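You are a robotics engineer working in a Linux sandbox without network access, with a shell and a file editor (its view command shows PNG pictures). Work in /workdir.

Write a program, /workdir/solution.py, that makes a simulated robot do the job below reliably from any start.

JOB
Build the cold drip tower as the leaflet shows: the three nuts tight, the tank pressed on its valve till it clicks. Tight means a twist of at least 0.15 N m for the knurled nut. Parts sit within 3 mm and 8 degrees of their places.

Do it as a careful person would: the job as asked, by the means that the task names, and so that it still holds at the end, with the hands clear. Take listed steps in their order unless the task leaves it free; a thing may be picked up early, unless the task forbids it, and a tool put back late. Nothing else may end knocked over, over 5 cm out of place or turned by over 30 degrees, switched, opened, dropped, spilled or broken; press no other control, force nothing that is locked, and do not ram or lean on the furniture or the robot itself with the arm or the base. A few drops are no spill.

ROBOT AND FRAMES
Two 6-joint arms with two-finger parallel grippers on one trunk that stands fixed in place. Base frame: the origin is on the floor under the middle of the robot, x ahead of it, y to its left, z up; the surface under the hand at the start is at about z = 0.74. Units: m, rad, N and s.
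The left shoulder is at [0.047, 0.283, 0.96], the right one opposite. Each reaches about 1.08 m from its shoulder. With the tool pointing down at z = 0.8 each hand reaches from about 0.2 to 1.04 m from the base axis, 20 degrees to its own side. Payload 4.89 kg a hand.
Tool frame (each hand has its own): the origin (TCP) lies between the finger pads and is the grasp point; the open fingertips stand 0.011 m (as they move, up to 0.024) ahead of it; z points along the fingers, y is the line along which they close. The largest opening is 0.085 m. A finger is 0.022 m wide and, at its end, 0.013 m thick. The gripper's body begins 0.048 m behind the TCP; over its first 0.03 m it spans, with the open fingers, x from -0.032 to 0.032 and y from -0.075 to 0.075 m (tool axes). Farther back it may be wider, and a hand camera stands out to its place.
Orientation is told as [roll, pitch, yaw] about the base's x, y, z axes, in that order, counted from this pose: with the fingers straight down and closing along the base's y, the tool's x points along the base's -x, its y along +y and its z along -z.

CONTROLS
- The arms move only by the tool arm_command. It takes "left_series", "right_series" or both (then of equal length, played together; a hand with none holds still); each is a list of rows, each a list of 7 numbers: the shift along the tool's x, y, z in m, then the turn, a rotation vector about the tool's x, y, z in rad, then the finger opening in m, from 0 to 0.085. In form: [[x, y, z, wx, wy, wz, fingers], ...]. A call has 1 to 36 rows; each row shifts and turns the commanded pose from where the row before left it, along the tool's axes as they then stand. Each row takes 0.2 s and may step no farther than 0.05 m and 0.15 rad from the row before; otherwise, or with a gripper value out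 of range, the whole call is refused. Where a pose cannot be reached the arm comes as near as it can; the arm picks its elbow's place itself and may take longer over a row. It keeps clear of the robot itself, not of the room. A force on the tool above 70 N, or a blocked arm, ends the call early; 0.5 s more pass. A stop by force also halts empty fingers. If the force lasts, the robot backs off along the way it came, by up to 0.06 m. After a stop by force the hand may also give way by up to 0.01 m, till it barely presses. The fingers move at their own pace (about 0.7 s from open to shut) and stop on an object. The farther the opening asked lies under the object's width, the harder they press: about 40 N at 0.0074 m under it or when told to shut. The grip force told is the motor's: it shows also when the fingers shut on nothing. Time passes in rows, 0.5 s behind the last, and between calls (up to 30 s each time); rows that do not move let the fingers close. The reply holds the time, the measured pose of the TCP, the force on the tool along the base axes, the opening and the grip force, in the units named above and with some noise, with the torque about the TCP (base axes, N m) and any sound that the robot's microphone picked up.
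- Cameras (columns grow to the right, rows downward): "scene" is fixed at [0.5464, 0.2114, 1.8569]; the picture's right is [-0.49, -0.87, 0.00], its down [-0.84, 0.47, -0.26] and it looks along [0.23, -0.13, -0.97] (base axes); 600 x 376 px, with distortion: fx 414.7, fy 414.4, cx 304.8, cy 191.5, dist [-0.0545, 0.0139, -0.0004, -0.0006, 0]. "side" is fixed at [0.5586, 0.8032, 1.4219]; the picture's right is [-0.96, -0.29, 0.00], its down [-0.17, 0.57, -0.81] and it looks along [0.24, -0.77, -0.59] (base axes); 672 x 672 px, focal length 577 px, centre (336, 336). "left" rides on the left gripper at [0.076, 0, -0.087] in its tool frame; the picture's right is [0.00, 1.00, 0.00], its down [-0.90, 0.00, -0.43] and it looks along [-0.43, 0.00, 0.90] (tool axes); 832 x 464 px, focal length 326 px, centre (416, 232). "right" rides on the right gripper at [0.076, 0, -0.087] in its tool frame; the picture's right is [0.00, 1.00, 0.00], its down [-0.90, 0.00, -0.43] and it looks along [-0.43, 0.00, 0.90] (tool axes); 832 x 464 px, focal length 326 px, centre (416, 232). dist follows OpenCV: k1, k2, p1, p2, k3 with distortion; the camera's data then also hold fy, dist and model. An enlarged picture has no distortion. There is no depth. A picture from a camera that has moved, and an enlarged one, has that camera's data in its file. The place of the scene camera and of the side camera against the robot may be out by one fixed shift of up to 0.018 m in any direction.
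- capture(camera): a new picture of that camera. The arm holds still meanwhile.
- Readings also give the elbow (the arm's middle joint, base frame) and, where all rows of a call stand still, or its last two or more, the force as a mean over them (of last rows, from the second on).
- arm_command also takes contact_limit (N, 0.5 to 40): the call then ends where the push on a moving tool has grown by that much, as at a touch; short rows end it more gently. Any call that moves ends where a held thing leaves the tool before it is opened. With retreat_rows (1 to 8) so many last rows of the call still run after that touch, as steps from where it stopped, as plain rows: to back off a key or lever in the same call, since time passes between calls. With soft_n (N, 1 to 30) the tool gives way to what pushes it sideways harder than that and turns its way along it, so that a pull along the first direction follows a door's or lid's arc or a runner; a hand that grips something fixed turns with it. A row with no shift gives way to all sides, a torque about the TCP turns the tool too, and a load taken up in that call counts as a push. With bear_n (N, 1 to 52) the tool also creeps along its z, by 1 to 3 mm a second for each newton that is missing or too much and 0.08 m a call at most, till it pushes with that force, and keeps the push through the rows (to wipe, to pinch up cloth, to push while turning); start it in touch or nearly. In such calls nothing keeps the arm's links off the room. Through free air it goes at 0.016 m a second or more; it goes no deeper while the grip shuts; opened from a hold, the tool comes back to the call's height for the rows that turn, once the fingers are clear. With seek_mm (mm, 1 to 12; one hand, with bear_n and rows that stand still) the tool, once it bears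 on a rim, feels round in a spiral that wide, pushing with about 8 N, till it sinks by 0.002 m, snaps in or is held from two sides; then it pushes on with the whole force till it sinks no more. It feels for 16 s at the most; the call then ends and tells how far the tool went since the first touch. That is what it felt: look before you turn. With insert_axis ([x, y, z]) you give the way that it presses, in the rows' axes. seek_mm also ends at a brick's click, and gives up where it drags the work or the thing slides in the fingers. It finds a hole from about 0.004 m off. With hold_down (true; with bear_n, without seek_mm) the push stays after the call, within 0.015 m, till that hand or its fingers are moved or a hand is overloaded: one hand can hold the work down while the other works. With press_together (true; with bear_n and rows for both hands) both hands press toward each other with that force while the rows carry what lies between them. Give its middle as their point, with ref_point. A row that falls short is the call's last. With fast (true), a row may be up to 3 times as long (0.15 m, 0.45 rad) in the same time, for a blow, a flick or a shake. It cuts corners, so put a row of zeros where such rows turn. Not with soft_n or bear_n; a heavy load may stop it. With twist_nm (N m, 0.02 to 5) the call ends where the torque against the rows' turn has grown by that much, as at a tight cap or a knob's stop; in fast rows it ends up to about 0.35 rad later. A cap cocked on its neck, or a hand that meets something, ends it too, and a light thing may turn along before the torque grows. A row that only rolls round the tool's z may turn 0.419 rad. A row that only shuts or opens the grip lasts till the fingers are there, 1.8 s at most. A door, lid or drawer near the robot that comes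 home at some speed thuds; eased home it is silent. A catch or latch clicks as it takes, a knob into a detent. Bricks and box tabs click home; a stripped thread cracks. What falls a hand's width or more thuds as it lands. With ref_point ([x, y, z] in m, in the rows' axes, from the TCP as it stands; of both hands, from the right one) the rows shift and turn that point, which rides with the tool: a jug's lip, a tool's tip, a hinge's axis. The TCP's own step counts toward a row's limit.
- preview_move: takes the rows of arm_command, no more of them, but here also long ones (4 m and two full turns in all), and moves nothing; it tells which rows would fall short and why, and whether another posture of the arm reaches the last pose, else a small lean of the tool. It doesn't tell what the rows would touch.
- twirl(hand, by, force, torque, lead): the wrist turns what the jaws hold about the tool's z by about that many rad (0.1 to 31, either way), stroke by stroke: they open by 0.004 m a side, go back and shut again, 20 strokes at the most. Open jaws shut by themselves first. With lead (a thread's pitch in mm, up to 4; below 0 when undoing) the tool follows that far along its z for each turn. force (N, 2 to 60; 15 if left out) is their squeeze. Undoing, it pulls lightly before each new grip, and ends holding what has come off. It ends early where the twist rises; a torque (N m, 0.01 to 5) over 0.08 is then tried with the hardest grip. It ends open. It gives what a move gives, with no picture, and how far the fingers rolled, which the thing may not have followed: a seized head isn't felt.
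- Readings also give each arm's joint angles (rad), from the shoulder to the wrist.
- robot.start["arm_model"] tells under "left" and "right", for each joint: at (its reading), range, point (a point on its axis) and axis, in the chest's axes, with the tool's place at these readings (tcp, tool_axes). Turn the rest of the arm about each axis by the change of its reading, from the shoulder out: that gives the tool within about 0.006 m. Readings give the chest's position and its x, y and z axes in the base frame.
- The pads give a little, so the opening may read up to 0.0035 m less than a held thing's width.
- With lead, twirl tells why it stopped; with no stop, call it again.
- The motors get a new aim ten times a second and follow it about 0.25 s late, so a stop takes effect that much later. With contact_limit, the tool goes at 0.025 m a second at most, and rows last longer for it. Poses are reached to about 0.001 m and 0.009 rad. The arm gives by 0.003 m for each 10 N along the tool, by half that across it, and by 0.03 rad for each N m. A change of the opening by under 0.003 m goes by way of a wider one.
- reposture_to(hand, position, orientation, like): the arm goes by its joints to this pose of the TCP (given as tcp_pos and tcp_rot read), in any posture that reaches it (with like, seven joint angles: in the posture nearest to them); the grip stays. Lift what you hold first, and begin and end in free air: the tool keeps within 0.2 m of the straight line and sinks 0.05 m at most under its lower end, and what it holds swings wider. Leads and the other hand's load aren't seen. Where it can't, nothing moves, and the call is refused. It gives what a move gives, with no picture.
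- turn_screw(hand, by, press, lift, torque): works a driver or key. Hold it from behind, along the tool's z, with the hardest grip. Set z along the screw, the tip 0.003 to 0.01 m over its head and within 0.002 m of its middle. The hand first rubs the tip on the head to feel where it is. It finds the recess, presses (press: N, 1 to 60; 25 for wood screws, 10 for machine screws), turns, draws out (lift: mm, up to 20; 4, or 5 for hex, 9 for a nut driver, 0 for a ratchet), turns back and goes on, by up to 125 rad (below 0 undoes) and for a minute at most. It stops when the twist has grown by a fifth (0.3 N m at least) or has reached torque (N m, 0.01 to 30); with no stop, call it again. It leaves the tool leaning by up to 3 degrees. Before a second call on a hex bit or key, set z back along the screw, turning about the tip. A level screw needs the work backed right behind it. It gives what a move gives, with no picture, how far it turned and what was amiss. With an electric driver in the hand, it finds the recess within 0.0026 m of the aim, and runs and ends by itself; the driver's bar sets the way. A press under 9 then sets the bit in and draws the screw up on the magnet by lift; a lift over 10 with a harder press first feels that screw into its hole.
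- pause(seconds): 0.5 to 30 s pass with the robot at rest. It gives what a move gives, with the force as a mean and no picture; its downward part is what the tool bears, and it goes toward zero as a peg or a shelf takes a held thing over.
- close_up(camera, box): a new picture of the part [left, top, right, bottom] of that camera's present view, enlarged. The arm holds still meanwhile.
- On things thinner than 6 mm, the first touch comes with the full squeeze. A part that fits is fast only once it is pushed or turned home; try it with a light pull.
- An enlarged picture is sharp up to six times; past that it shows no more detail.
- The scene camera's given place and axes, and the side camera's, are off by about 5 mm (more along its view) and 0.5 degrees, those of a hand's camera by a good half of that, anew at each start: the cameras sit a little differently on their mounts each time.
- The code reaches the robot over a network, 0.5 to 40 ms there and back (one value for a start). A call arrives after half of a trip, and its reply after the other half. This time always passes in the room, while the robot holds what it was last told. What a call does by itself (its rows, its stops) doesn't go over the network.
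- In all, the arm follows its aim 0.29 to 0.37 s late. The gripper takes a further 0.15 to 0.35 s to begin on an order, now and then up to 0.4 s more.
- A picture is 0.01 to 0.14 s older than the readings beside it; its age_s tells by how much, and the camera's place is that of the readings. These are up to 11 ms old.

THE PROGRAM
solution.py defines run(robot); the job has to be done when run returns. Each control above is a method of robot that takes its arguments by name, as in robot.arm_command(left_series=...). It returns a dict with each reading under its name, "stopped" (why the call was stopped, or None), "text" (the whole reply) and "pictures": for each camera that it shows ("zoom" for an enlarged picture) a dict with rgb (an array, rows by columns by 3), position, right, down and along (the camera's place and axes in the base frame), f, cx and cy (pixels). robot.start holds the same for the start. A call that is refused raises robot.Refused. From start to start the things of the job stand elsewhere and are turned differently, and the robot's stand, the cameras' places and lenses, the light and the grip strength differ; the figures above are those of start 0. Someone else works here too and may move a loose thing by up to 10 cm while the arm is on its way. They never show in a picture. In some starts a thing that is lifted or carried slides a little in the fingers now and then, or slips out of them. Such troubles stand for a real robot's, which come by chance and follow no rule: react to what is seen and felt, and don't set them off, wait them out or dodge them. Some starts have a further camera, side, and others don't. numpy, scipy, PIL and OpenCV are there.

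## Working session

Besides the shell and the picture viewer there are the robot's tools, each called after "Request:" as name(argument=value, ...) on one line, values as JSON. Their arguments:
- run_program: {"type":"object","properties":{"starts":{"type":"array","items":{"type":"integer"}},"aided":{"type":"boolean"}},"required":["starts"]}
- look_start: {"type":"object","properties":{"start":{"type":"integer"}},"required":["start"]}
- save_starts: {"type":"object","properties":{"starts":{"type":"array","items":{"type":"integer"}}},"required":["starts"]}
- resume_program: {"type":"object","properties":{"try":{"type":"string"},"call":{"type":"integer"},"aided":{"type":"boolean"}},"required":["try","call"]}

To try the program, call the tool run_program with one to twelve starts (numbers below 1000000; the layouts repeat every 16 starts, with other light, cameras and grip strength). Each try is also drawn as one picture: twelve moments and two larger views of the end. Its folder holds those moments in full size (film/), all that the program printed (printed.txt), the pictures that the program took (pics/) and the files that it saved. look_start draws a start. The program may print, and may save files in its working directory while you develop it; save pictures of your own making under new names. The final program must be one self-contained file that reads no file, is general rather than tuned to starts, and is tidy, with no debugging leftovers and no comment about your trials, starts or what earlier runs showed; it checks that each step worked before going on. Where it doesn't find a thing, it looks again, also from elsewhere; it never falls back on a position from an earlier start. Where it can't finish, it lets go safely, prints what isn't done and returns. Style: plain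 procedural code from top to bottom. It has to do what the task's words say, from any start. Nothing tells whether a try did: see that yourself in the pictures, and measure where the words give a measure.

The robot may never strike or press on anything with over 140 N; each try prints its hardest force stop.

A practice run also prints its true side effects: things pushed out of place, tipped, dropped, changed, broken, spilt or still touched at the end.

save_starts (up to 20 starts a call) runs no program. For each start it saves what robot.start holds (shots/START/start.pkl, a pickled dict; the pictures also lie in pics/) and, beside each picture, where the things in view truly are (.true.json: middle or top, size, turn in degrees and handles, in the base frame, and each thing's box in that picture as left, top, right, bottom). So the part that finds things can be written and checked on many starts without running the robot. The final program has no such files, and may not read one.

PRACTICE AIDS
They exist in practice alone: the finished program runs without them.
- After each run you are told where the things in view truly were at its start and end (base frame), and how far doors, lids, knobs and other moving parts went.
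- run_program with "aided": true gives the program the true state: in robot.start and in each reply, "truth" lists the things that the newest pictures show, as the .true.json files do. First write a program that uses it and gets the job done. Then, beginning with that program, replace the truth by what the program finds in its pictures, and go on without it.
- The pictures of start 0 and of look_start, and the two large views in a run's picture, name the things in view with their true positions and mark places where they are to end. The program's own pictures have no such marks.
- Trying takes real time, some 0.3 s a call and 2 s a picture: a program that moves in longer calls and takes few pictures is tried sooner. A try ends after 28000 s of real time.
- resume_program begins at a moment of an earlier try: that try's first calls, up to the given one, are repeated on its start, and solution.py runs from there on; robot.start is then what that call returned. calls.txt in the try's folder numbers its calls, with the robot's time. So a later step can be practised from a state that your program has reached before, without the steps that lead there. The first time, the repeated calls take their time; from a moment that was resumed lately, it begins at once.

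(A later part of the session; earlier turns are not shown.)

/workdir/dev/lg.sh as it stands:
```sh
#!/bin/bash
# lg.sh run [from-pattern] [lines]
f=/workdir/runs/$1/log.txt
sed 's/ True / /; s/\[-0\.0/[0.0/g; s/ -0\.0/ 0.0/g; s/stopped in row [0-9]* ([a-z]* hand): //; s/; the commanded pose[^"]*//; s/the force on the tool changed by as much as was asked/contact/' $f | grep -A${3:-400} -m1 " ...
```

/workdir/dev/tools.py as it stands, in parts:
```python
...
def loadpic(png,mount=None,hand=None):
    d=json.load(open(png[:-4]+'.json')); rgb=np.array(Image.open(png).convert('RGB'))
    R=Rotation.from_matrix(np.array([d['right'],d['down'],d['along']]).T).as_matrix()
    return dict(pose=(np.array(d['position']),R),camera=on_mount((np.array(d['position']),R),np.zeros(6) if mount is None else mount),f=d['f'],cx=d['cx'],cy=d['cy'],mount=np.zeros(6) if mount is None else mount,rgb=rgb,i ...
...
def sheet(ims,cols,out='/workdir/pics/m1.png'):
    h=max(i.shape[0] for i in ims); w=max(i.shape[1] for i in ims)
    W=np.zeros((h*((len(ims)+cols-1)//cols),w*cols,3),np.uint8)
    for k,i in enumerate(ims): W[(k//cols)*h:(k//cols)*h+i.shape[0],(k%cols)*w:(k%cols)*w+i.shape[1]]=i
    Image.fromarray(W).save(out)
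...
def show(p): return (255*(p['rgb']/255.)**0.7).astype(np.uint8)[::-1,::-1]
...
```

Request:
run_program(starts=[35,42,36,45,128,38], aided=true)

```text
start 35: the program ran to its end; ended at 176 s after 75 calls; force stops 0; side effects: none; picture: runs/025_start35/film.png
truly, at the start (base frame, m): tower base middle [0.842, 0.006, 0.757], turned 160.0 degrees; dark leg middle [0.928, -0.185, 0.807], turned -90.0 degrees; pale leg middle [0.866, -0.185, 0.798], turned -90.0 degrees; dark leg middle [0.928, -0.265, 0.807], turned -90.0 degrees; pale leg middle [0.866, -0.265, 0.798], turned -90.0 degrees; dark leg middle [0.928, -0.345, 0.807], turned -90.0 degrees; pale leg middle [0.866, -0.345, 0.798], turned -90.0 degrees; dark deck middle [0.875, 0.33, 0.766], turned -90.0 degrees; pale deck middle [0.725, 0.33, 0.766], turned -90.0 degrees; coffee carafe middle [0.774, -0.285, 0.783], turned 19.0 degrees; filter cup middle [1.032, -0.421, 0.773], turned 152.0 degrees; filter sieve middle [0.788, -0.505, 0.767], turned 34.0 degrees; shower plate middle [0.738, 0.207, 0.756], turned 127.0 degrees; drip valve middle [0.682, -0.006, 0.761], turned -151.0 degrees; tank lid middle [0.641, -0.429, 0.751], turned -149.0 degrees; knurled nut middle [0.798, 0.142, 0.748], turned -89.0 degrees
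truly, at the end (base frame, m): tower base middle [0.842, 0.006, 0.757], turned 160.0 degrees; dark leg middle [0.928, -0.185, 0.807], turned -90.0 degrees; pale leg middle [0.866, -0.185, 0.798], turned -90.0 degrees; dark leg middle [0.928, -0.265, 0.807], turned -90.0 degrees; pale leg middle [0.866, -0.265, 0.798], turned -90.0 degrees; dark leg middle [0.928, -0.345, 0.807], turned -90.0 degrees; pale leg middle [0.866, -0.345, 0.798], turned -90.0 degrees; dark deck middle [0.875, 0.33, 0.766], turned -90.0 degrees; pale deck middle [0.725, 0.33, 0.766], turned -90.0 degrees; coffee carafe middle [0.774, -0.285, 0.783], turned 19.0 degrees; filter cup middle [1.032, -0.421, 0.773], turned 152.0 degrees; filter sieve middle [0.788, -0.505, 0.767], turned 34.0 degrees; shower plate middle [0.738, 0.207, 0.756], turned 127.0 degrees; drip valve middle [0.681, -0.084, 0.756], turned 177.0 degrees; tank lid middle [0.641, -0.429, 0.751], turned -149.0 degrees; knurled nut middle [0.798, 0.142, 0.748], turned -89.0 degrees
Stopped: the valve is nowhere to be seen. Not in place: base, dark deck, pale deck, dark leg, dark leg, dark leg, pale leg, pale leg, pale leg, cup, carafe, tank, lid, valve, nut, nut, nut, plate, sieve

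start 42: the program ran to its end; ended at 952 s after 520 calls; force stops 0; side effects: none; picture: runs/025_start42/film.png
truly, at the start (base frame, m): tower base middle [0.975, -0.002, 0.757], turned 13.0 degrees; dark leg middle [0.907, -0.178, 0.807], turned -90.0 degrees; pale leg middle [0.845, -0.177, 0.798], turned -90.0 degrees; dark leg middle [0.907, -0.258, 0.807], turned -90.0 degrees; pale leg middle [0.845, -0.257, 0.798], turned -90.0 degrees; dark leg middle [0.906, -0.338, 0.807], turned -90.0 degrees; pale leg middle [0.844, -0.337, 0.798], turned -90.0 degrees; dark deck middle [0.875, 0.33, 0.766], turned -90.0 degrees; pale deck middle [0.688, 0.108, 0.751], turned -92.0 degrees; coffee carafe middle [0.771, -0.49, 0.778], turned -16.0 degrees; filter cup middle [1.04, -0.3, 0.773], turned 50.0 degrees; filter sieve middle [0.752, -0.196, 0.772], turned 64.0 degrees; shower plate middle [0.661, -0.019, 0.751], turned -39.0 degrees; drip valve middle [0.892, -0.443, 0.761], turned -104.0 degrees; tank lid middle [0.668, -0.341, 0.756], turned -90.0 degrees; knurled nut middle [0.942, 0.13, 0.748], turned 133.0 degrees
truly, at the end (base frame, m): tower base middle [0.74, -0.028, 0.757], turned -90.0 degrees; dark leg middle [0.78, -0.028, 0.822], turned -90.0 degrees; pale leg middle [0.78, -0.028, 0.923], turned -91.0 degrees; dark leg middle [0.704, 0.024, 0.822], turned -91.0 degrees; pale leg middle [0.704, 0.023, 0.924], turned -91.0 degrees; dark leg middle [0.704, -0.08, 0.822], turned -90.0 degrees; pale leg middle [0.704, -0.08, 0.924], turned -90.0 degrees; dark deck middle [0.741, -0.028, 0.865], turned -90.0 degrees; pale deck middle [0.742, -0.028, 0.96], turned -90.0 degrees; coffee carafe middle [0.724, -0.028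, 0.798], turned 14.0 degrees; filter cup middle [0.724, -0.028, 0.878], turned 65.0 degrees; filter sieve middle [0.723, -0.028, 0.876], turned 61.0 degrees; shower plate middle [0.723, -0.028, 0.917], turned -40.0 degrees; drip valve middle [0.892, -0.443, 0.761], turned -104.0 degrees; tank lid middle [0.668, -0.339, 0.756], turned -91.0 degrees; knurled nut middle [0.942, 0.13, 0.748], turned 133.0 degrees
The base is in place.
The carafe is in place.
The dark leg is in place.
The dark leg is in place.
The dark leg is in place.
The dark deck is in place.
The cup is in place.
The sieve is in place.
The plate is in place.
The pale leg is in place.
The pale leg is in place.
The pale leg is in place.
The pale deck is in place.
Stopped: the nut is nowhere to be seen. Not in place: tank, lid, valve, nut, nut, nut

start 36: the program ran to its end; ended at 446 s after 238 calls; force stops 0; side effects: drip basket is still touched; picture: runs/025_start36/film.png
truly, at the start (base frame, m): tower base middle [0.791, 0.033, 0.757], turned -102.0 degrees; dark leg middle [0.928, -0.135, 0.807], turned -90.0 degrees; pale leg middle [0.866, -0.135, 0.798], turned -90.0 degrees; dark leg middle [0.928, -0.215, 0.807], turned -90.0 degrees; pale leg middle [0.866, -0.215, 0.798], turned -90.0 degrees; dark leg middle [0.928, -0.295, 0.807], turned -90.0 degrees; pale leg middle [0.866, -0.295, 0.798], turned -90.0 degrees; dark deck middle [0.875, 0.38, 0.766], turned -90.0 degrees; pale deck middle [0.725, 0.38, 0.766], turned -90.0 degrees; coffee carafe middle [0.86, -0.406, 0.778], turned -137.0 degrees; filter cup middle [1.064, -0.23, 0.773], turned 157.0 degrees; filter sieve middle [0.676, -0.302, 0.772], turned -152.0 degrees; shower plate middle [0.929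, 0.182, 0.751], turned -67.0 degrees; drip valve middle [0.656, -0.026, 0.761], turned 44.0 degrees; tank lid middle [0.758, -0.434, 0.751], turned 83.0 degrees; knurled nut middle [1.001, 0.019, 0.748], turned -5.0 degrees
truly, at the end (base frame, m): tower base middle [0.8, 0.116, 0.757], turned -90.0 degrees; dark leg middle [0.841, 0.116, 0.822], turned -90.0 degrees; pale leg middle [0.866, -0.135, 0.798], turned -90.0 degrees; dark leg middle [0.764, 0.168, 0.822], turned -90.0 degrees; pale leg middle [0.866, -0.215, 0.798], turned -90.0 degrees; dark leg middle [0.764, 0.064, 0.822], turned -90.0 degrees; pale leg middle [0.866, -0.295, 0.798], turned -90.0 degrees; dark deck middle [0.801, 0.117, 0.865], turned -90.0 degrees; pale deck middle [0.725, 0.38, 0.766], turned -90.0 degrees; coffee carafe middle [0.786, 0.116, 0.798], turned -92.0 degrees; filter cup middle [0.509, -0.362, 0.998], turned 144.0 degrees; filter sieve middle [0.51, -0.363, 0.996], turned -153.0 degrees; shower plate middle [0.929, 0.182, 0.751], turned -67.0 degrees; drip valve middle [0.656, -0.026, 0.761], turned 44.0 degrees; tank lid middle [0.758, -0.434, 0.751], turned 83.0 degrees; knurled nut middle [1.001, 0.019, 0.748], turned -5.0 degrees
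The base is in place.
The carafe is in place.
The dark leg is in place.
The dark leg is in place.
The dark leg is in place.
The dark deck is in place.
The cup is in place.
Stopped: the sieve does not go into its place. Not in place: pale deck, pale leg, pale leg, pale leg, tank, lid, valve, nut, nut, nut, plate, sieve

start 45: the program ran to its end; ended at 1789 s after 791 calls; force stops 0; side effects: none; picture: runs/025_start45/film.png
truly, at the start (base frame, m): tower base middle [0.679, 0.014, 0.757], turned 95.0 degrees; dark leg middle [0.928, -0.185, 0.807], turned -90.0 degrees; pale leg middle [0.866, -0.185, 0.798], turned -90.0 degrees; dark leg middle [0.928, -0.265, 0.807], turned -90.0 degrees; pale leg middle [0.866, -0.265, 0.798], turned -90.0 degrees; dark leg middle [0.928, -0.345, 0.807], turned -90.0 degrees; pale leg middle [0.866, -0.345, 0.798], turned -90.0 degrees; dark deck middle [0.875, 0.33, 0.766], turned -90.0 degrees; pale deck middle [0.725, 0.33, 0.766], turned -90.0 degrees; coffee carafe middle [0.929, -0.502, 0.778], turned 19.0 degrees; filter cup middle [0.819, 0.012, 0.773], turned 162.0 degrees; filter sieve middle [0.661, -0.449, 0.767], turned -167.0 degrees; shower plate middle [0.863, 0.095, 0.751], turned -89.0 degrees; drip valve middle [0.77, -0.458, 0.761], turned 161.0 degrees; tank lid middle [1.115, -0.306, 0.751], turned -101.0 degrees; knurled nut middle [0.845, -0.066, 0.748], turned 113.0 degrees
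truly, at the end (base frame, m): tower base middle [0.703, -0.016, 0.757], turned -90.0 degrees; dark leg middle [0.744, -0.016, 0.822], turned -94.0 degrees; pale leg middle [0.744, -0.016, 0.923], turned -98.0 degrees; dark leg middle [0.668, 0.036, 0.822], turned -94.0 degrees; pale leg middle [0.668, 0.036, 0.923], turned -8.0 degrees; dark leg middle [0.668, -0.068, 0.822], turned -94.0 degrees; pale leg middle [0.668, -0.068, 0.923], turned -99.0 degrees; dark deck middle [0.705, -0.016, 0.865], turned -90.0 degrees; pale deck middle [0.705, -0.017, 0.96], turned -89.0 degrees; coffee carafe middle [0.687, -0.016, 0.798], turned 49.0 degrees; filter cup middle [0.688, -0.016, 0.878], turned 147.0 degrees; shower plate middle [0.688, -0.016, 0.916], turned -104.0 degrees; drip valve middle [0.688, -0.017, 0.966], turned -169.0 degrees; tank lid middle [1.115, -0.306, 0.751], turned -101.0 degrees; knurled nut middle [0.744, -0.016, 0.973], turned -29.0 degrees; knurled nut middle [0.668, -0.068, 0.973], turned -83.0 degrees
The base is in place.
The carafe is in place.
The dark leg is in place.
The dark leg is in place.
The dark leg is in place.
The dark deck is in place.
The cup is in place.
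The sieve is in place.
The plate is in place.
The pale leg is in place.
The pale leg is in place.
The pale leg is in place.
The pale deck is in place.
The nut is in place.
The nut is in place.
The nut is in place.
The valve is in place.
The tank is in place.
Stopped: the lid does not go into its place. Not in place: lid

start 128: the program ran to its end; ended at 416 s after 235 calls; force stops 0; side effects: none; picture: runs/025_start128/film.png
truly, at the start (base frame, m): tower base middle [0.834, 0.031, 0.757], turned -79.0 degrees; dark leg middle [0.91, -0.179, 0.807], turned -88.0 degrees; pale leg middle [0.848, -0.181, 0.798], turned -88.0 degrees; dark leg middle [0.914, -0.258, 0.807], turned -88.0 degrees; pale leg middle [0.852, -0.261, 0.798], turned -88.0 degrees; dark leg middle [0.917, -0.338, 0.807], turned -88.0 degrees; pale leg middle [0.855, -0.341, 0.798], turned -88.0 degrees; dark deck middle [0.875, 0.33, 0.766], turned -90.0 degrees; pale deck middle [0.725, 0.33, 0.766], turned -90.0 degrees; coffee carafe middle [0.726, -0.363, 0.783], turned -49.0 degrees; filter cup middle [1.045, -0.066, 0.773], turned -162.0 degrees; filter sieve middle [0.695, -0.001, 0.767], turned -128.0 degrees; shower plate middle [0.64, 0.092, 0.751], turned 161.0 degrees; drip valve middle [0.93, -0.461, 0.761], turned -33.0 degrees; tank lid middle [0.675, -0.27, 0.756], turned 45.0 degrees; knurled nut middle [0.827, 0.209, 0.753], turned 39.0 degrees
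truly, at the end (base frame, m): tower base middle [0.764, 0.043, 0.757], turned -90.0 degrees; dark leg middle [0.804, 0.043, 0.822], turned -90.0 degrees; pale leg middle [0.848, -0.181, 0.798], turned -88.0 degrees; dark leg middle [0.728, 0.096, 0.822], turned -90.0 degrees; pale leg middle [0.852, -0.261, 0.798], turned -88.0 degrees; dark leg middle [0.728, -0.008, 0.822], turned -90.0 degrees; pale leg middle [0.855, -0.341, 0.798], turned -88.0 degrees; dark deck middle [0.765, 0.043, 0.865], turned -90.0 degrees; pale deck middle [0.725, 0.33, 0.766], turned -90.0 degrees; coffee carafe middle [0.748, 0.043, 0.798], turned -19.0 degrees; filter cup middle [1.045, -0.066, 0.773], turned -162.0 degrees; filter sieve middle [0.761, -0.196, 0.772], turned -158.0 degrees; shower plate middle [0.64, 0.092, 0.751], turned 161.0 degrees; drip valve middle [0.93, -0.461, 0.761], turned -33.0 degrees; tank lid middle [0.675, -0.27, 0.756], turned 45.0 degrees; knurled nut middle [0.827, 0.209, 0.753], turned 39.0 degrees
The base is in place.
The carafe is in place.
The dark leg is in place.
The dark leg is in place.
The dark leg is in place.
The dark deck is in place.
Stopped: the cup does not go into its place. Not in place: pale deck, pale leg, pale leg, pale leg, cup, tank, lid, valve, nut, nut, nut, plate, sieve

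start 38: the program ran to its end; ended at 457 s after 252 calls; force stops 0; side effects: drip basket is still touched; drip sieve is still touched; picture: runs/025_start38/film.png
truly, at the start (base frame, m): tower base middle [0.822, -0.028, 0.757], turned -78.0 degrees; dark leg middle [0.928, -0.185, 0.807], turned -90.0 degrees; pale leg middle [0.866, -0.185, 0.798], turned -90.0 degrees; dark leg middle [0.928, -0.265, 0.807], turned -90.0 degrees; pale leg middle [0.866, -0.265, 0.798], turned -90.0 degrees; dark leg middle [0.928, -0.345, 0.807], turned -90.0 degrees; pale leg middle [0.866, -0.345, 0.798], turned -90.0 degrees; dark deck middle [0.861, 0.341, 0.766], turned -90.0 degrees; pale deck middle [0.711, 0.342, 0.766], turned -90.0 degrees; coffee carafe middle [0.761, -0.3, 0.783], turned -64.0 degrees; filter cup middle [0.683, -0.078, 0.773], turned 162.0 degrees; filter sieve middle [0.815, -0.175, 0.772], turned -22.0 degrees; shower plate middle [0.662, 0.12, 0.751], turned 179.0 degrees; drip valve middle [0.734, -0.218, 0.766], turned -66.0 degrees; tank lid middle [0.718, -0.446, 0.751], turned 4.0 degrees; knurled nut middle [0.985, 0.362, 0.748], turned -12.0 degrees
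truly, at the end (base frame, m): tower base middle [0.788, 0.091, 0.757], turned -90.0 degrees; dark leg middle [0.829, 0.092, 0.822], turned -90.0 degrees; pale leg middle [0.866, -0.185, 0.798], turned -90.0 degrees; dark leg middle [0.753, 0.143, 0.822], turned -90.0 degrees; pale leg middle [0.866, -0.265, 0.798], turned -90.0 degrees; dark leg middle [0.753, 0.039, 0.822], turned -90.0 degrees; pale leg middle [0.866, -0.345, 0.798], turned -90.0 degrees; dark deck middle [0.79, 0.091, 0.865], turned -90.0 degrees; pale deck middle [0.711, 0.342, 0.766], turned -90.0 degrees; coffee carafe middle [0.772, 0.091, 0.798], turned -34.0 degrees; filter cup middle [0.508, -0.359, 1.0], turned 147.0 degrees; filter sieve middle [0.511, -0.359, 1.007], turned -38.0 degrees; shower plate middle [0.662, 0.12, 0.751], turned 179.0 degrees; drip valve middle [0.734, -0.218, 0.766], turned -66.0 degrees; tank lid middle [0.718, -0.446, 0.751], turned 4.0 degrees; knurled nut middle [0.985, 0.362, 0.748], turned -12.0 degrees
The base is in place.
The carafe is in place.
The dark leg is in place.
The dark leg is in place.
The dark leg is in place.
The dark deck is in place.
The cup is in place.
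Stopped: the sieve does not go into its place. Not in place: pale deck, pale leg, pale leg, pale leg, tank, lid, valve, nut, nut, nut, plate, sieve
```

```bash
cd /workdir; dev/lg.sh 025_start45 "MOVE nut" 130 250 | grep -v STATE | sed "s/'hardest press[^']*', //; s/'stops so far[^']*', //"
```

```text
 708 == MOVE nut [845.6 -65.4 739.2] y0.1 l4.8 to [743.7 -16.3 972.1] y90.5 l0.0
 716   hover n84 n81 d [0.4 0.4 -0.6] l4.8 TRUE[-0.9 -1.0 1.4] y113 l0
 730   pick right tilt 15  gap 0.0237 39.0
 751   meas39 H89 p87 p92 moved [-1.8 0.0 1.8] seat moved [0.2 0.3 -0.2] off [-4.5 -0.2 19.6] y0.0 l0.9 TRUE[0.7 0.2 -0.5] y6 l2
 755   meas40 H83 p82 p98 moved [0.1 0.1 0.0] seat moved [-0.2 0.1 0.1] off [0.1 -0.1 7.4] y0.0 l1.3 TRUE[1.2 0.0 -0.5] y6 l1
 762   lower [-0.4 -0.5 -1.0] from [0.3 -0.2 7.5] F [0.2, 0.1, 0.7] stop
 766   meas41 n88 p82 p100 moved [-0.6 -0.7 -1.0] seat moved [-0.3 -0.8 0.0] off [-0.3 0.0 -1.0] y0.0 l0.7 TRUE[0.9 -0.3 -0.1] y6 l0
 766   => nut [743.1 -16.7 971.1] y-104.7 l0.7 seat [-0.3 0.0 -1.0]
 766 == TIGHTEN
 841     TW r [743.1 -15.4 997.6] F [0.1, -0.2, 0.1] T [0.0, 0.02, 0.01] gap 0.0355 0.0 ['fingers rolled: 18.326', 'strokes: 7']
 848   meas42 n74 p90 p95 moved [-0.6 1.5 0.4] seat moved [-0.9 1.3 -0.2] off [-0.1 0.3 3.3] y0.0 l0.9 TRUE[0.6 -0.9 -0.1] y41 l0
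 928     TW r [742.0 -16.0 996.0] F [0.2, 0.1, -0.3] T [0.01, 0.01, 0.01] gap 0.0342 0.1 ['fingers rolled: 18.326', 'strokes: 7']
 934   meas43 n71 p82 p92 moved [-0.2 -0.4 -1.1] seat moved [-0.4 -0.7 -1.0] off [0.1 0.5 1.3] y0.0 l0.8 TRUE[0.7 -0.4 0.0] y69 l0
 965     TW r [742.5 -15.4 994.6] F [0.1, 0.0, 0.1] T [0.03, 0.01, 0.02] gap 0.0352 0.1 ['fingers rolled: 1.972', 'strokes: 3', 'stopped: the twist at the wrist rose to the torque asked for']
 971   meas44 n82 p89 p67 moved [0.4 -1.0 0.6] seat moved [1.1 -0.2 0.2] off [-0.5 -0.3 1.4] y0.0 l0.7 TRUE[1.3 0.6 -0.3] y-30 l0
 971   => tighten base [691.2 -18.7 735.9] y-90.5 l0.6
 971 == MOVE nut [899.2 35.0 739.7] y0.1 l4.6 to [667.9 35.4 971.4] y179.2 l0.0
 986   hover n71 n93 d [-0.7 -0.8 -0.8] l1.4 
1000   pick left tilt 30  gap 0.0232 37.0
1012   meas45 H72 p77 p89 moved [-1.3 0.0 1.6] seat moved [-0.3 -1.1 0.1] off [-3.6 -0.6 16.9] y0.0 l0.9 
1019   meas46 H68 p72 p86 moved [-0.9 0.4 0.2] seat moved [0.4 -0.6 -0.2] off [-1.2 0.8 7.9] y0.0 l0.4 
1025   lower [-1.4 -0.1 6.4] from [-0.3 -0.3 6.5] F [-0.1, 0.5, 1.1] stop
1026   meas47 H71 p73 p94 moved [0.3 -0.2 0.1] seat moved [0.4 1.2 0.0] off [-0.8 -2.5 10.8] y0.0 l0.3 
1030   meas48 H65 p71 p94 moved [-0.1 0.2 -0.1] seat moved [0.0 0.1 1.0] off [0.2 -0.1 5.9] y0.0 l0.6 
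1036   lower [-0.5 0.2 5.3] from [0.4 0.1 7.8] F [-0.4, 0.4, 0.2] stop
1037   meas49 H69 p76 p83 moved [0.0 0.0 -0.1] seat moved [-0.5 0.1 -1.0] off [0.7 -0.5 12.9] y0.0 l0.6 
1044   meas50 H64 p77 p97 moved [0.6 -0.3 -0.1] seat moved [0.0 0.0 1.0] off [0.6 0.1 6.9] y0.0 l0.5 
1050   lower [0.2 0.9 5.1] from [0.0 0.8 7.2] F [0.7, 0.3, -0.3] stop
1052   meas51 H70 p70 p83 moved [-0.9 0.4 0.3] seat moved [0.1 0.0 -1.1] off [-0.7 1.4 12.4] y0.0 l0.9 
1055   meas52 H67 p71 p92 moved [0.1 -0.3 0.0] seat moved [-0.3 -0.1 0.2] off [1.1 -0.8 7.0] y0.0 l0.4 
1062   lower [0.0 -1.3 6.2] from [0.8 -0.7 7.8] F [0.6, -0.6, 1.4] stop
1063   meas53 H72 p73 p89 moved [0.6 0.1 -0.2] seat moved [0.1 0.2 -0.1] off [1.1 -1.4 10.7] y0.0 l0.3 
1069   meas54 H70 p70 p97 moved [-0.4 0.3 0.1] seat moved [0.4 0.1 0.9] off [-1.2 -0.8 6.4] y0.0 l0.3 
1074   lower [-1.1 -1.5 5.2] from [-0.9 -0.5 7.1] F [0.1, 0.1, 0.7] stop
1075   meas55 H72 p76 p90 moved [0.2 -0.4 0.2] seat moved [-0.6 -0.2 -0.7] off [0.5 -1.9 11.7] y0.0 l0.4 
1082   meas56 H67 p77 p85 moved [-0.2 0.0 -0.2] seat moved [-0.3 0.0 0.0] off [0.4 0.9 7.6] y0.0 l0.4 
1092   lower [0.1 0.4 6.2] from [-0.3 0.4 7.9] F [0.2, -0.1, 1.4] stop
1093   meas57 H74 p72 p90 moved [0.2 -0.4 0.0] seat moved [0.0 0.0 0.1] off [-0.8 0.2 10.1] y0.0 l0.4 
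1093   => False nut [666.4 35.3 981.5] y29.3 l0.4 seat [-0.8 0.2 10.1]
1093 == MOVE nut [666.4 35.3 981.5] y29.3 l0.4 to [724.0 200.0 745.0] y29.3 l0.0
1102   meas58 H98 moved [0.0 0.5 -0.2] seat moved [0.0 0.0 0.0] off [0.0 -0.6 14.7] y0.0 l0.2 
1110   lower [-0.1 0.1 0.5] from [0.1 0.0 2.8] F [1.4, -0.1, -0.5] stop
1114   meas59 n93 moved [1.5 -0.2 -1.2] seat moved [0.0 0.0 0.0] off [1.5 -0.2 -1.2] y0.0 l1.2 
1114   => nut [725.5 199.8 743.8] y44.6 l1.2 seat [1.5 -0.2 -1.2]
1114 == MOVE nut [725.5 199.8 743.8] y44.6 l1.2 to [667.2 35.1 971.4] y180.0 l0.0
1118   hover n88 n92 d [-0.3 0.2 -0.2] l2.2 
1132   pick left tilt 0  gap 0.0221 40.7
1143   meas60 H78 p90 p89 moved [-0.9 0.3 1.6] seat moved [0.9 0.4 0.3] off [-3.8 -0.1 20.0] y0.0 l0.8 
1147   meas61 H86 p92 p98 moved [0.4 0.1 -0.3] seat moved [-0.1 0.0 0.0] off [0.3 0.5 7.9] y0.0 l0.3 
1156   lower [-0.7 -0.2 -0.9] from [0.0 -0.4 8.0] F [-0.2, 0.8, 0.9] stop
1159   meas62 n77 p87 p100 moved [-0.2 -0.8 -0.6] seat moved [-0.4 -0.7 0.0] off [0.2 0.0 -0.5] y0.0 l1.3 
1159   => nut [667.8 34.7 971.1] y29.9 l1.3 seat [0.2 0.0 -0.5]
1159 == TIGHTEN
1241     TW r [669.5 35.5 999.5] F [0.3, -0.2, 0.1] T [0.0, 0.01, 0.0] gap 0.0344 0.1 ['fingers rolled: 18.326', 'strokes: 7']
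1247   meas63 n79 p84 p99 moved [0.1 1.2 -1.5] seat moved [-0.4 1.0 0.5] off [0.7 0.1 3.0] y0.0 l0.9 
1331     TW r [667.7 34.6 994.9] F [1.2, -0.3, -1.1] T [0.01, 0.02, 0.01] gap 0.0354 0.0 ['fingers rolled: 18.326', 'strokes: 7']
1336   meas64 n71 p75 p91 moved [-0.4 0.7 0.4] seat moved [-0.7 -0.3 -0.7] off [0.9 1.1 1.1] y0.0 l0.9 
1367     TW r [668.1 36.3 995.1] F [-0.8, -0.6, -0.3] T [0.0, 0.02, 0.01] gap 0.0353 0.0 ['fingers rolled: 2.094', 'strokes: 3', 'stopped: the twist at the wrist rose to the torque asked for']
1373   meas65 n84 p91 p100 moved [-0.5 -1.0 0.0] seat moved [0.5 0.2 0.0] off [-0.1 -0.1 0.9] y0.0 l0.3 
1373   => tighten base [691.3 -19.2 736.4] y-89.2 l0.9
1373 == MOVE nut [804.3 140.6 739.2] y0.0 l5.7 to [668.9 -70.3 971.4] y91.2 l0.0
1383   hover n62 n77 d [-0.2 -0.2 -0.6] l1.6 
1394   pick False left tilt 0  gap 0.0419 0.1
1399   hover n76 n88 d [-1.0 0.4 -0.6] l4.7 
1412   pick left tilt 0  gap 0.0235 38.7
1426   meas66 H80 p79 p83 moved [-0.5 -0.5 1.9] seat moved [-1.1 1.8 0.6] off [0.8 -2.2 22.1] y0.0 l4.0 
1433   meas67 H80 p78 p84 moved [0.3 0.0 0.1] seat moved [-0.6 0.1 0.3] off [1.5 -0.4 6.8] y0.0 l0.2 
1442   lower [-0.6 -0.2 -1.4] from [-0.1 -0.3 8.0] F [-0.3, 0.6, -0.5] stop
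1446   meas68 n77 p86 p100 moved [-0.3 0.1 -1.2] seat moved [-0.6 -0.1 -0.4] off [0.3 0.2 -0.8] y0.0 l0.6 
1446   => nut [666.8 -68.3 971.1] y45.9 l0.6 seat [0.3 0.2 -0.8]
1446 == TIGHTEN
1528     TW l [667.6 -68.6 999.2] F [-0.4, -0.7, 0.2] T [0.01, 0.03, 0.0] gap 0.0355 0.1 ['fingers rolled: 18.326', 'strokes: 7']
1534   meas69 n84 p85 p100 moved [1.1 0.7 -1.3] seat moved [1.4 0.7 -0.4] off [-0.1 0.2 3.6] y0.0 l0.3 
1618     TW l [666.9 -67.2 996.4] F [0.1, -0.4, -0.3] T [0.04, 0.01, 0.0] gap 0.0343 0.2 ['fingers rolled: 18.326', 'strokes: 7']
1624   meas70 n89 p90 p100 moved [0.0 -0.3 -1.5] seat moved [-0.1 -0.2 -0.3] off [-0.1 0.2 0.9] y0.0 l0.5 
1660     TW l [667.6 -66.1 995.6] F [0.4, 0.8, -0.4] T [0.02, 0.01, 0.02] gap 0.0351 0.2 ['fingers rolled: 2.094', 'strokes: 3', 'stopped: the twist at the wrist rose to the torque asked for']
1666   meas71 n77 p69 p100 moved [-1.5 -0.5 -0.6] seat moved [-0.1 -0.6 0.0] off [-1.5 0.3 1.0] y0.0 l0.3 
1666   => tighten base [693.0 -17.3 735.2] y-88.6 l1.3
1666 == MOVE valve [770.2 -458.7 739.6] y0.0 l1.2 to [687.1 -17.1 944.8] y-88.4 l0.0
1675   hover v98 v99 d [-1.1 0.1 0.6] l0.2 TRUE[0.8 0.6 -0.1] y161 l0
1689   pick right tilt 0  gap 0.0317 37.1
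1699   meas72 H77 p89 moved [-0.7 0.0 0.3] seat moved [-0.3 -0.2 0.2] off [1.4 2.8 35.5] y0.0 l0.6 TRUE[0.8 -0.4 -0.5] y-166 l1
1707   meas73 H78 p89 moved [-0.2 0.0 -0.3] seat moved [0.3 0.0 -0.1] off [-0.7 0.0 22.3] y0.0 l0.7 TRUE[1.5 0.3 -0.2] y-166 l0
1718   lower [-0.1 0.2 0.3] from [0.4 -0.1 22.6] F [0.4, 0.1, 0.3] stop
1721   meas74 v83 p90 moved [-0.3 0.0 -0.2] seat moved [0.1 0.0 0.0] off [-0.4 0.0 -0.2] y0.0 l1.6 TRUE[1.2 0.4 0.3] y-166 l0
1721   => valve [686.8 -17.4 944.7] y32.8 l1.6 seat [-0.4 0.0 -0.2]
1721 == MOVE tank [693.9 -309.9 745.0] y0.1 l0.2 to [687.7 -17.3 976.5] y32.8 l0.0
1728   hover t90 t90 d [0.2 -0.3 0.2] l0.3 
1746   pick right tilt 0  gap 0.0572 38.0
1755   meas75 H74 p89 v70 moved [0.4 -0.5 2.4] seat moved [0.4 0.0 -0.4] off [-0.3 -0.5 27.0] y0.0 l0.9 
1759   meas76 H71 p87 v79 moved [-0.7 -0.2 -0.9] seat moved [-0.2 0.2 -0.1] off [-0.4 -0.6 11.2] y0.0 l0.9 
1768     TW r [687.8 -16.2 1045.3] F [-0.3, -0.3, -1.0] T [0.04, 0.01, 0.01] gap 0.0572 37.5 ['heard: snap', "contact"]
1768   lower [-0.2 0.8 2.9] from [-0.1 0.0 11.4] F [-0.3, -0.3, -1.0] stop
1770     TW r [687.5 -16.5 1045.2] F [-1.0, 0.0, 0.6] T [0.02, 0.03, 0.01] gap 0.0572 37.5 ["contact"]
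1782   meas77 t70 p86 v79 moved [0.4 0.5 1.8] seat moved [0.6 -0.3 -0.1] off [-0.3 0.8 2.0] y0.0 l0.3 
1782   => tank [688.2 -16.6 977.8] y17.6 l0.3 seat [-0.3 0.8 2.0]
1782 == MOVE lid [1114.8 -306.5 739.9] y-0.0 l0.9 to [687.9 -16.7 1048.5] y17.6 l0.0
1782   => False lid [1114.8 -306.5 739.9] y-0.0 l0.9 seat [426.9 -289.8 -308.7]
1789 END cpu 145
```

```bash
cd /workdir; dev/lg.sh 025_start35 "SURVEY" 14 200 | grep -v STATE; echo; dev/lg.sh 025_start42 "MOVE nut" 14 200 | grep -v STATE; dev/lg.sh 025_start42 "SURVEY" 2 200;  echo; dev/lg.sh 025_start36 "MOVE sieve" 11 200 | grep -v STATE; echo; dev/lg.sh 025_start38 "MOVE sieve" 11 200 | grep -v STATE; echo;  dev/lg.sh 025_start128 "SURVEY" 1 200; grep "MOVE\|False" runs/025_start128/log.txt | cut -c1-120 | head -20; grep -h "!\|False\|look_again" runs/025_start{42,45,36,38}/log.txt | grep -v "=> False" | cut -c1-150
```

```text
  31 SURVEY b87 d90 p90 d95 d93 d93 p95 p96 p95 c90 c91 t87 l96 v88 n80 n78 n81 p87 s94 cpu 35 [-0.7 2.2 -4.0 0.6 -0.7 0.5] [-0.2 1.5 -2.8 -1.5 -5.2 0.5]
  31 SITE [724.0 -52.0 740.0] y-90.0 l0.0 ['valve'] cpu 41
  31 == MOVE valve [681.4 -5.2 740.4] y0.1 l0.6 to [712.0 488.0 745.0] y0.1 l0.0
 176 END cpu 56

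 785 == MOVE nut [848.5 24.9 740.0] y0.0 l2.8 to [780.6 -28.1 972.3] y90.6 l0.0
 789     ! travel failed left [848.6 27.4 816.9] None
 796   hover False  d [0.0 0.0 0.0] l2.8 
 796     ! travel failed left [848.6 27.4 816.9] None
 796   hover False  d [0.0 0.0 0.0] l2.8 
 796     ! travel failed left [848.6 27.4 816.9] None
 796   hover False  d [0.0 0.0 0.0] l2.8 
 796     ! travel failed left [848.6 27.4 816.9] None
 796   hover False  d [0.0 0.0 0.0] l2.8 
 796     ! travel failed left [848.6 27.4 816.9] None
 796   hover False  d [0.0 0.0 0.0] l2.8 
 825   hover n76 n82 d [-0.2 0.0 -0.6] l1.8 
 837   pick left tilt 30  gap 0.0223 30.7
 845     ! left ['the held thing left the tool
 845     ! travel failed left [774.0 -24.3 1023.6] the held thing left the tool
  31 SURVEY b93 d95 p97 d94 d94 d92 p96 p95 p95 c85 c90 t88 l97 v89 n85 n87 n88 p95 s97 cpu 28 [-3.9 2.0 3.4 -4.1 1.8 -0.8] [1.0 -3.0 -7.2 2.5 -1.0 -0.1]
  31 SITE [724.0 -28.0 740.0] y-90.0 l0.0 ['plate', 'pale deck'] cpu 35
  31   STATE 17 plate

 387 == MOVE sieve [675.6 -301.6 746.0] y-0.0 l0.2 to [783.8 117.1 847.6] y14.0 l0.0
 394   hover s78 s76 d [-0.3 -0.3 -0.3] l0.4 TRUE[0.7 -0.1 -0.6] y-152 l0
 404   pick right tilt 15  gap 0.0116 37.0
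 415   meas22 H90 d75 c92 moved [0.2 1.1 0.1] seat moved [-0.4 0.2 0.9] off [0.3 1.4 74.3] y0.0 l0.4 TRUE[0.3 -0.6 -0.8] y-123 l0
 419   meas23 H90 d73 c85 moved [-0.4 -0.2 0.0] seat moved [-0.1 -0.1 0.2] off [-0.6 -0.5 63.9] y0.0 l0.3 TRUE[0.2 0.3 -0.6] y-123 l1
 434   lower [0.1 -0.6 10.0] from [-0.2 -0.3 63.8] F [0.7, 0.4, 0.2] stop
 437   meas24 False s41 moved [0.0 0.0 0.0] seat moved [0.0 0.0 0.0] off [0.0 0.0 0.0] y0.0 l0.0 
 437   => False sieve [783.4 117.2 848.7] y28.9 l0.0 seat [0.0 0.0 0.0]
 446 END cpu 67

 388 == MOVE sieve [814.0 -174.6 746.0] y0.0 l0.4 to [772.0 91.0 848.1] y15.1 l0.0
 396   hover s85 s87 d [0.5 -0.5 -0.8] l0.6 TRUE[0.5 0.1 -0.1] y-22 l0
 409   pick right tilt 15  gap 0.0117 44.8
 419   meas21 H90 d80 c81 moved [0.1 -0.4 0.9] seat moved [-0.2 -0.4 0.7] off [0.0 0.0 75.8] y0.0 l0.8 TRUE[0.2 0.4 -0.6] y-7 l0
 423   meas22 H86 d75 c83 moved [-0.1 0.5 -0.1] seat moved [0.2 0.3 0.3] off [-0.2 0.2 63.7] y0.0 l0.3 TRUE[0.1 -0.1 -0.8] y-7 l1
 440   lower [0.7 -0.2 8.5] from [-0.1 0.3 64.4] F [0.3, -0.2, -0.5] stop
 448   meas23 False s33 moved [0.0 0.0 0.0] seat moved [0.0 0.0 0.0] off [0.0 0.0 0.0] y0.0 l0.0 
 448   => False sieve [772.0 90.9 849.1] y14.6 l0.0 seat [0.0 0.0 0.0]
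 457 END cpu 67

  31 SURVEY b89 d88 p88 d94 d94 d94 p96 p94 p95 c87 c94 t86 l92 v88 n78 n86 n84 p96 s92 cpu 31 [-1.8 2.1 0.9 -3.0 -2.4 -1.2] [4.5 0.3 -2.0 -5.2 -2.1 -5.3]
  31 SITE [748.0 44.0 740.0] y-90.0 l0.0 ['sieve', 'nut', 'cup'] cpu 39
  31 == MOVE sieve [694.5 -2.1 741.7] y0.0 l0.4 to [760.0 -196.0 745.0] y0.0 l0.0
  95 == MOVE nut [703.4 60.0 739.7] y0.0 l0.6 to [724.0 488.0 745.0] y0.0 l0.0
 130 == MOVE base [817.9 27.4 740.3] y-79.2 l0.5 to [748.0 44.0 740.0] y-90.0 l0.0
 156 == MOVE carafe [726.4 -364.6 745.8] y-0.2 l0.9 to [748.1 43.6 759.6] y-90.1 l0.0
 211 == MOVE dark leg [910.6 -179.1 745.2] y92.6 l0.0 to [803.9 43.2 759.3] y-90.0 l0.0
 256 == MOVE dark leg [914.3 -259.2 745.4] y92.6 l0.0 to [728.4 95.4 758.9] y-90.2 l0.0
 308 == MOVE dark leg [917.9 -339.6 745.3] y92.6 l0.0 to [727.9 -9.1 759.6] y-90.3 l0.0
 355 == MOVE dark deck [857.4 329.5 761.2] y-89.9 l0.2 to [747.9 43.7 859.8] y-89.9 l0.0
 409 == MOVE cup [1045.6 -65.7 740.7] y0.1 l1.2 to [747.6 43.1 845.5] y-90.0 l0.0
 409   => False cup [1045.6 -65.7 740.7] y0.1 l1.2 seat [297.9 -108.8 -104.8]
 527     ! right ['stopped in row 7 (right hand): the held thing left the tool; the commanded pose is now the measured one']
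 789     ! travel failed left [848.6 27.4 816.9] None
 796   hover False  d [0.0 0.0 0.0] l2.8 
 796     ! travel failed left [848.6 27.4 816.9] None
 796   hover False  d [0.0 0.0 0.0] l2.8 
 796     ! travel failed left [848.6 27.4 816.9] None
 796   hover False  d [0.0 0.0 0.0] l2.8 
 796     ! travel failed left [848.6 27.4 816.9] None
 796   hover False  d [0.0 0.0 0.0] l2.8 
 796     ! travel failed left [848.6 27.4 816.9] None
 796   hover False  d [0.0 0.0 0.0] l2.8 
 845     ! left ['stopped in row 10 (left hand): the held thing left the tool; the commanded pose is now the measured one']
 845     ! travel failed left [774.0 -24.3 1023.6] stopped in row 10 (left hand): the held thing left the tool; the commanded pose is now the measured
 561     ! travel failed right [865.8 -265.1 897.3] None
 564   hover False  d [0.0 0.0 0.0] l0.0 TRUE[0.2 0.1 -1.3] y-90 l0
1394   pick False left tilt 0  gap 0.0419 0.1
 380   meas21 False c48 moved [0.0 0.0 0.0] seat moved [0.0 0.0 0.0] off [0.0 0.0 0.0] y0.0 l0.0 TRUE[-0.5 0.0 -0.4] y171 l0
 437   meas24 False s41 moved [0.0 0.0 0.0] seat moved [0.0 0.0 0.0] off [0.0 0.0 0.0] y0.0 l0.0 
 448   meas23 False s33 moved [0.0 0.0 0.0] seat moved [0.0 0.0 0.0] off [0.0 0.0 0.0] y0.0 l0.0 
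```

```bash
cd /workdir; head -30 runs/025_start35/calls.txt | tail -14 | tr '\n' ';'; ls runs/025_start35/pics/*.png | xargs -n1 basename | tr '\n' ' '; ls runs/025_start35/film; ls runs/025_start42/pics/*.png | xargs -n1 basename | tail -28 | tr '\n' ' '; sed -n '/MOVE sieve/,/MOVE plate/p' runs/025_start42/log.txt | cut -c1-150
```

```text
17 31.2 s arm_command;18 31.2 s capture;19 63.1 s arm_command;20 67.4 s arm_command;21 67.5 s close_up;22 71.7 s arm_command;23 71.8 s capture;24 75.5 s arm_command;25 75.5 s capture;26 79.9 s arm_command;27 79.9 s capture;28 82.1 s arm_command;29 82.1 s capture;30 85.2 s arm_command;000_left.png 000_right.png 000_scene.png 000_side.png 003_left.png 006_left.png 008_left.png 011_left.png 015_right.png 017_right.png 020_right.png 022_right.png 026_zoom.png 029_left.png 031_left.png 034_left.png 036_left.png 040_right.png 043_right.png 045_right.png 048_right.png 052_left.png 054_left.png 057_left.png 059_left.png 063_right.png 065_right.png 068_right.png 070_right.png 074_left.png 076_left.png 079_left.png 081_left.png 085_right.png 087_right.png 089_right.png 092_right.png 00_0s.png
01_15s.png
02_21s.png
03_63s.png
04_80s.png
05_91s.png
06_99s.png
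07_114s.png
08_128s.png
09_148s.png
10_157s.png
11_176s.png
491_zoom.png 499_zoom.png 500_zoom.png 504_zoom.png 515_left.png 517_left.png 519_left.png 521_left.png 524_right.png 526_right.png 529_right.png 531_right.png 534_left.png 536_left.png 538_left.png 540_left.png 543_right.png 545_right.png 547_right.png 549_right.png 552_left.png 555_left.png 557_left.png 559_left.png 562_right.png 564_right.png 566_right.png 568_right.png  483 == MOVE sieve [752.2 -195.9 746.9] y0.0 l0.4 to [723.9 -27.8 849.0] y14.6 l0.0
 490   hover True s89 s85 d [0.3 1.6 -1.6] l0.7 TRUE[-0.5 0.3 -0.3] y64 l0
 499   pick True right tilt 0  gap 0.0116 36.0
 507   meas25 True H88 d81 c81 moved [-0.1 -0.0 0.7] seat moved [0.6 -0.2 -0.2] off [-1.4 -0.9 77.4] y0.0 l0.3 TRUE[-0.1 -0.1 -1.2] y64 l1
 513   meas26 True H88 d81 c77 moved [-0.3 -0.1 -0.2] seat moved [-0.3 -0.1 0.5] off [-0.5 0.0 64.2] y0.0 l0.4 TRUE[0.3 0.0 -1.4] y64 l1
 527     ! right ['stopped in row 7 (right hand): the held thing left the tool; the commanded pose is now the measured one']
 527   lower [0.4 0.8 14.7] from [-0.1 -0.3 63.9] F [0.8, 0.8, 0.4] stop
 530   meas27 True s94 d78 c75 moved [-1.2 -0.4 -0.1] seat moved [-0.9 -0.2 -0.3] off [-0.3 -0.2 0.2] y0.0 l0.2 TRUE[-0.0 0.5 -0.2] y61 l0
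 530   => True sieve [723.0 -28.5 849.2] y-0.3 l0.2 seat [-0.3 -0.2 0.2]
 530   STATE 293 plate
 530 == MOVE plate [760.9 488.6 748.3] y44.8 l0.5 to [723.2 -28.3 904.7] y14.5 l0.0
```

View /workdir/runs/025_start35/film.png

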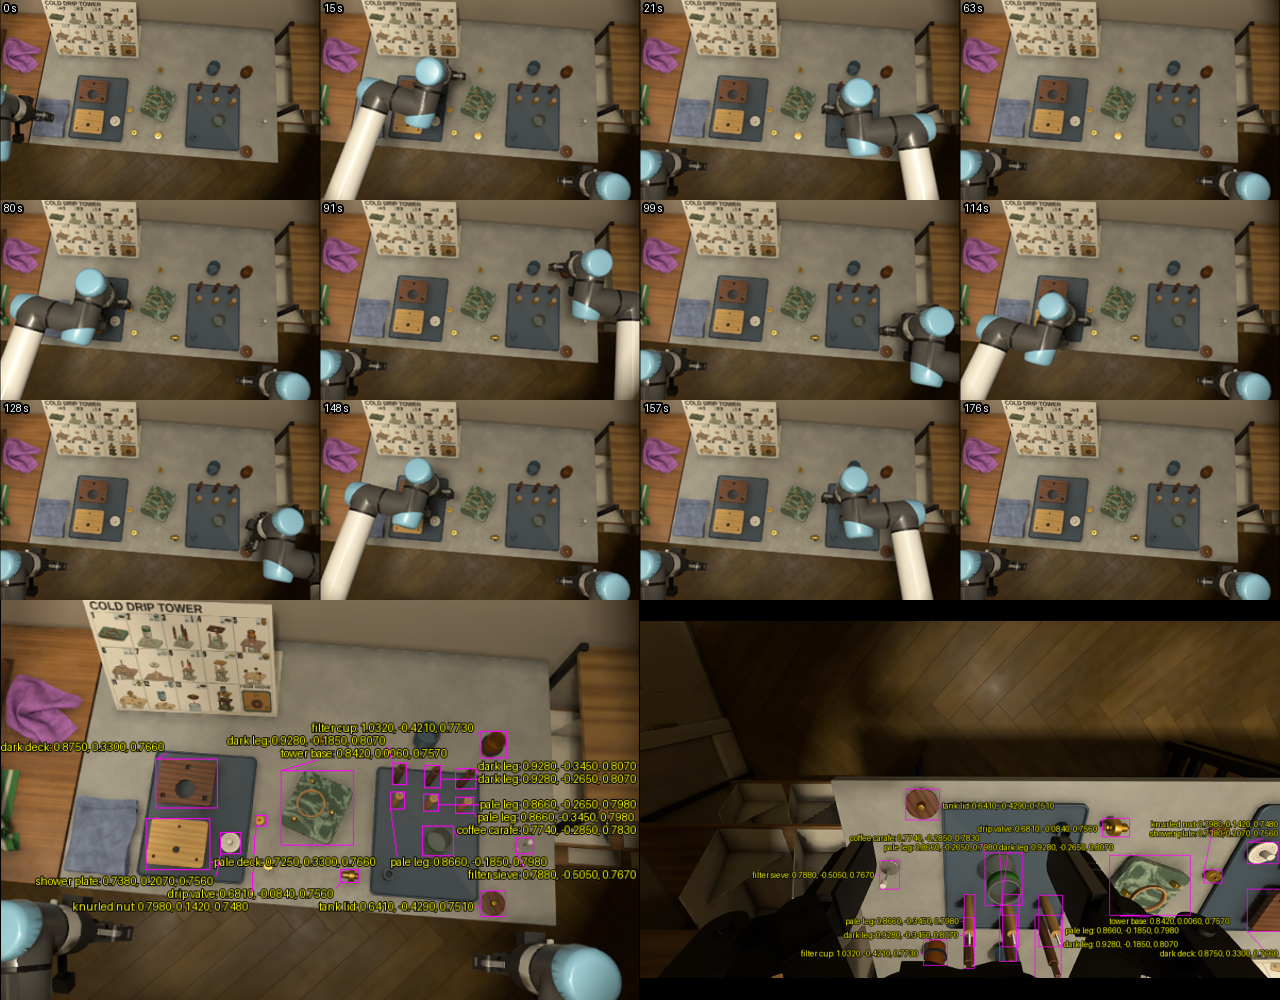

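```bash
cd /workdir; cat > /tmp/c.py <<'EOF'
exec(open('/workdir/dev/tools.py').read())
R='/workdir/runs/025_start42/pics/'
sheet([show(loadpic(R+n+'.png')) for n in ('519_left','521_left','524_right','504_zoom')],2)
EOF
python3 /tmp/c.py; awk '$2>820 && $2<850' runs/025_start42/calls.txt | tr '\n' ';'
```

```text
457 825.0 s arm_command;458 825.0 s close_up;459 826.3 s arm_command;460 828.8 s arm_command;461 829.9 s arm_command;462 831.0 s arm_command;463 832.5 s arm_command;464 834.1 s arm_command;465 836.8 s arm_command;466 844.8 s arm_command;467 848.8 s arm_command;468 848.8 s capture;
```

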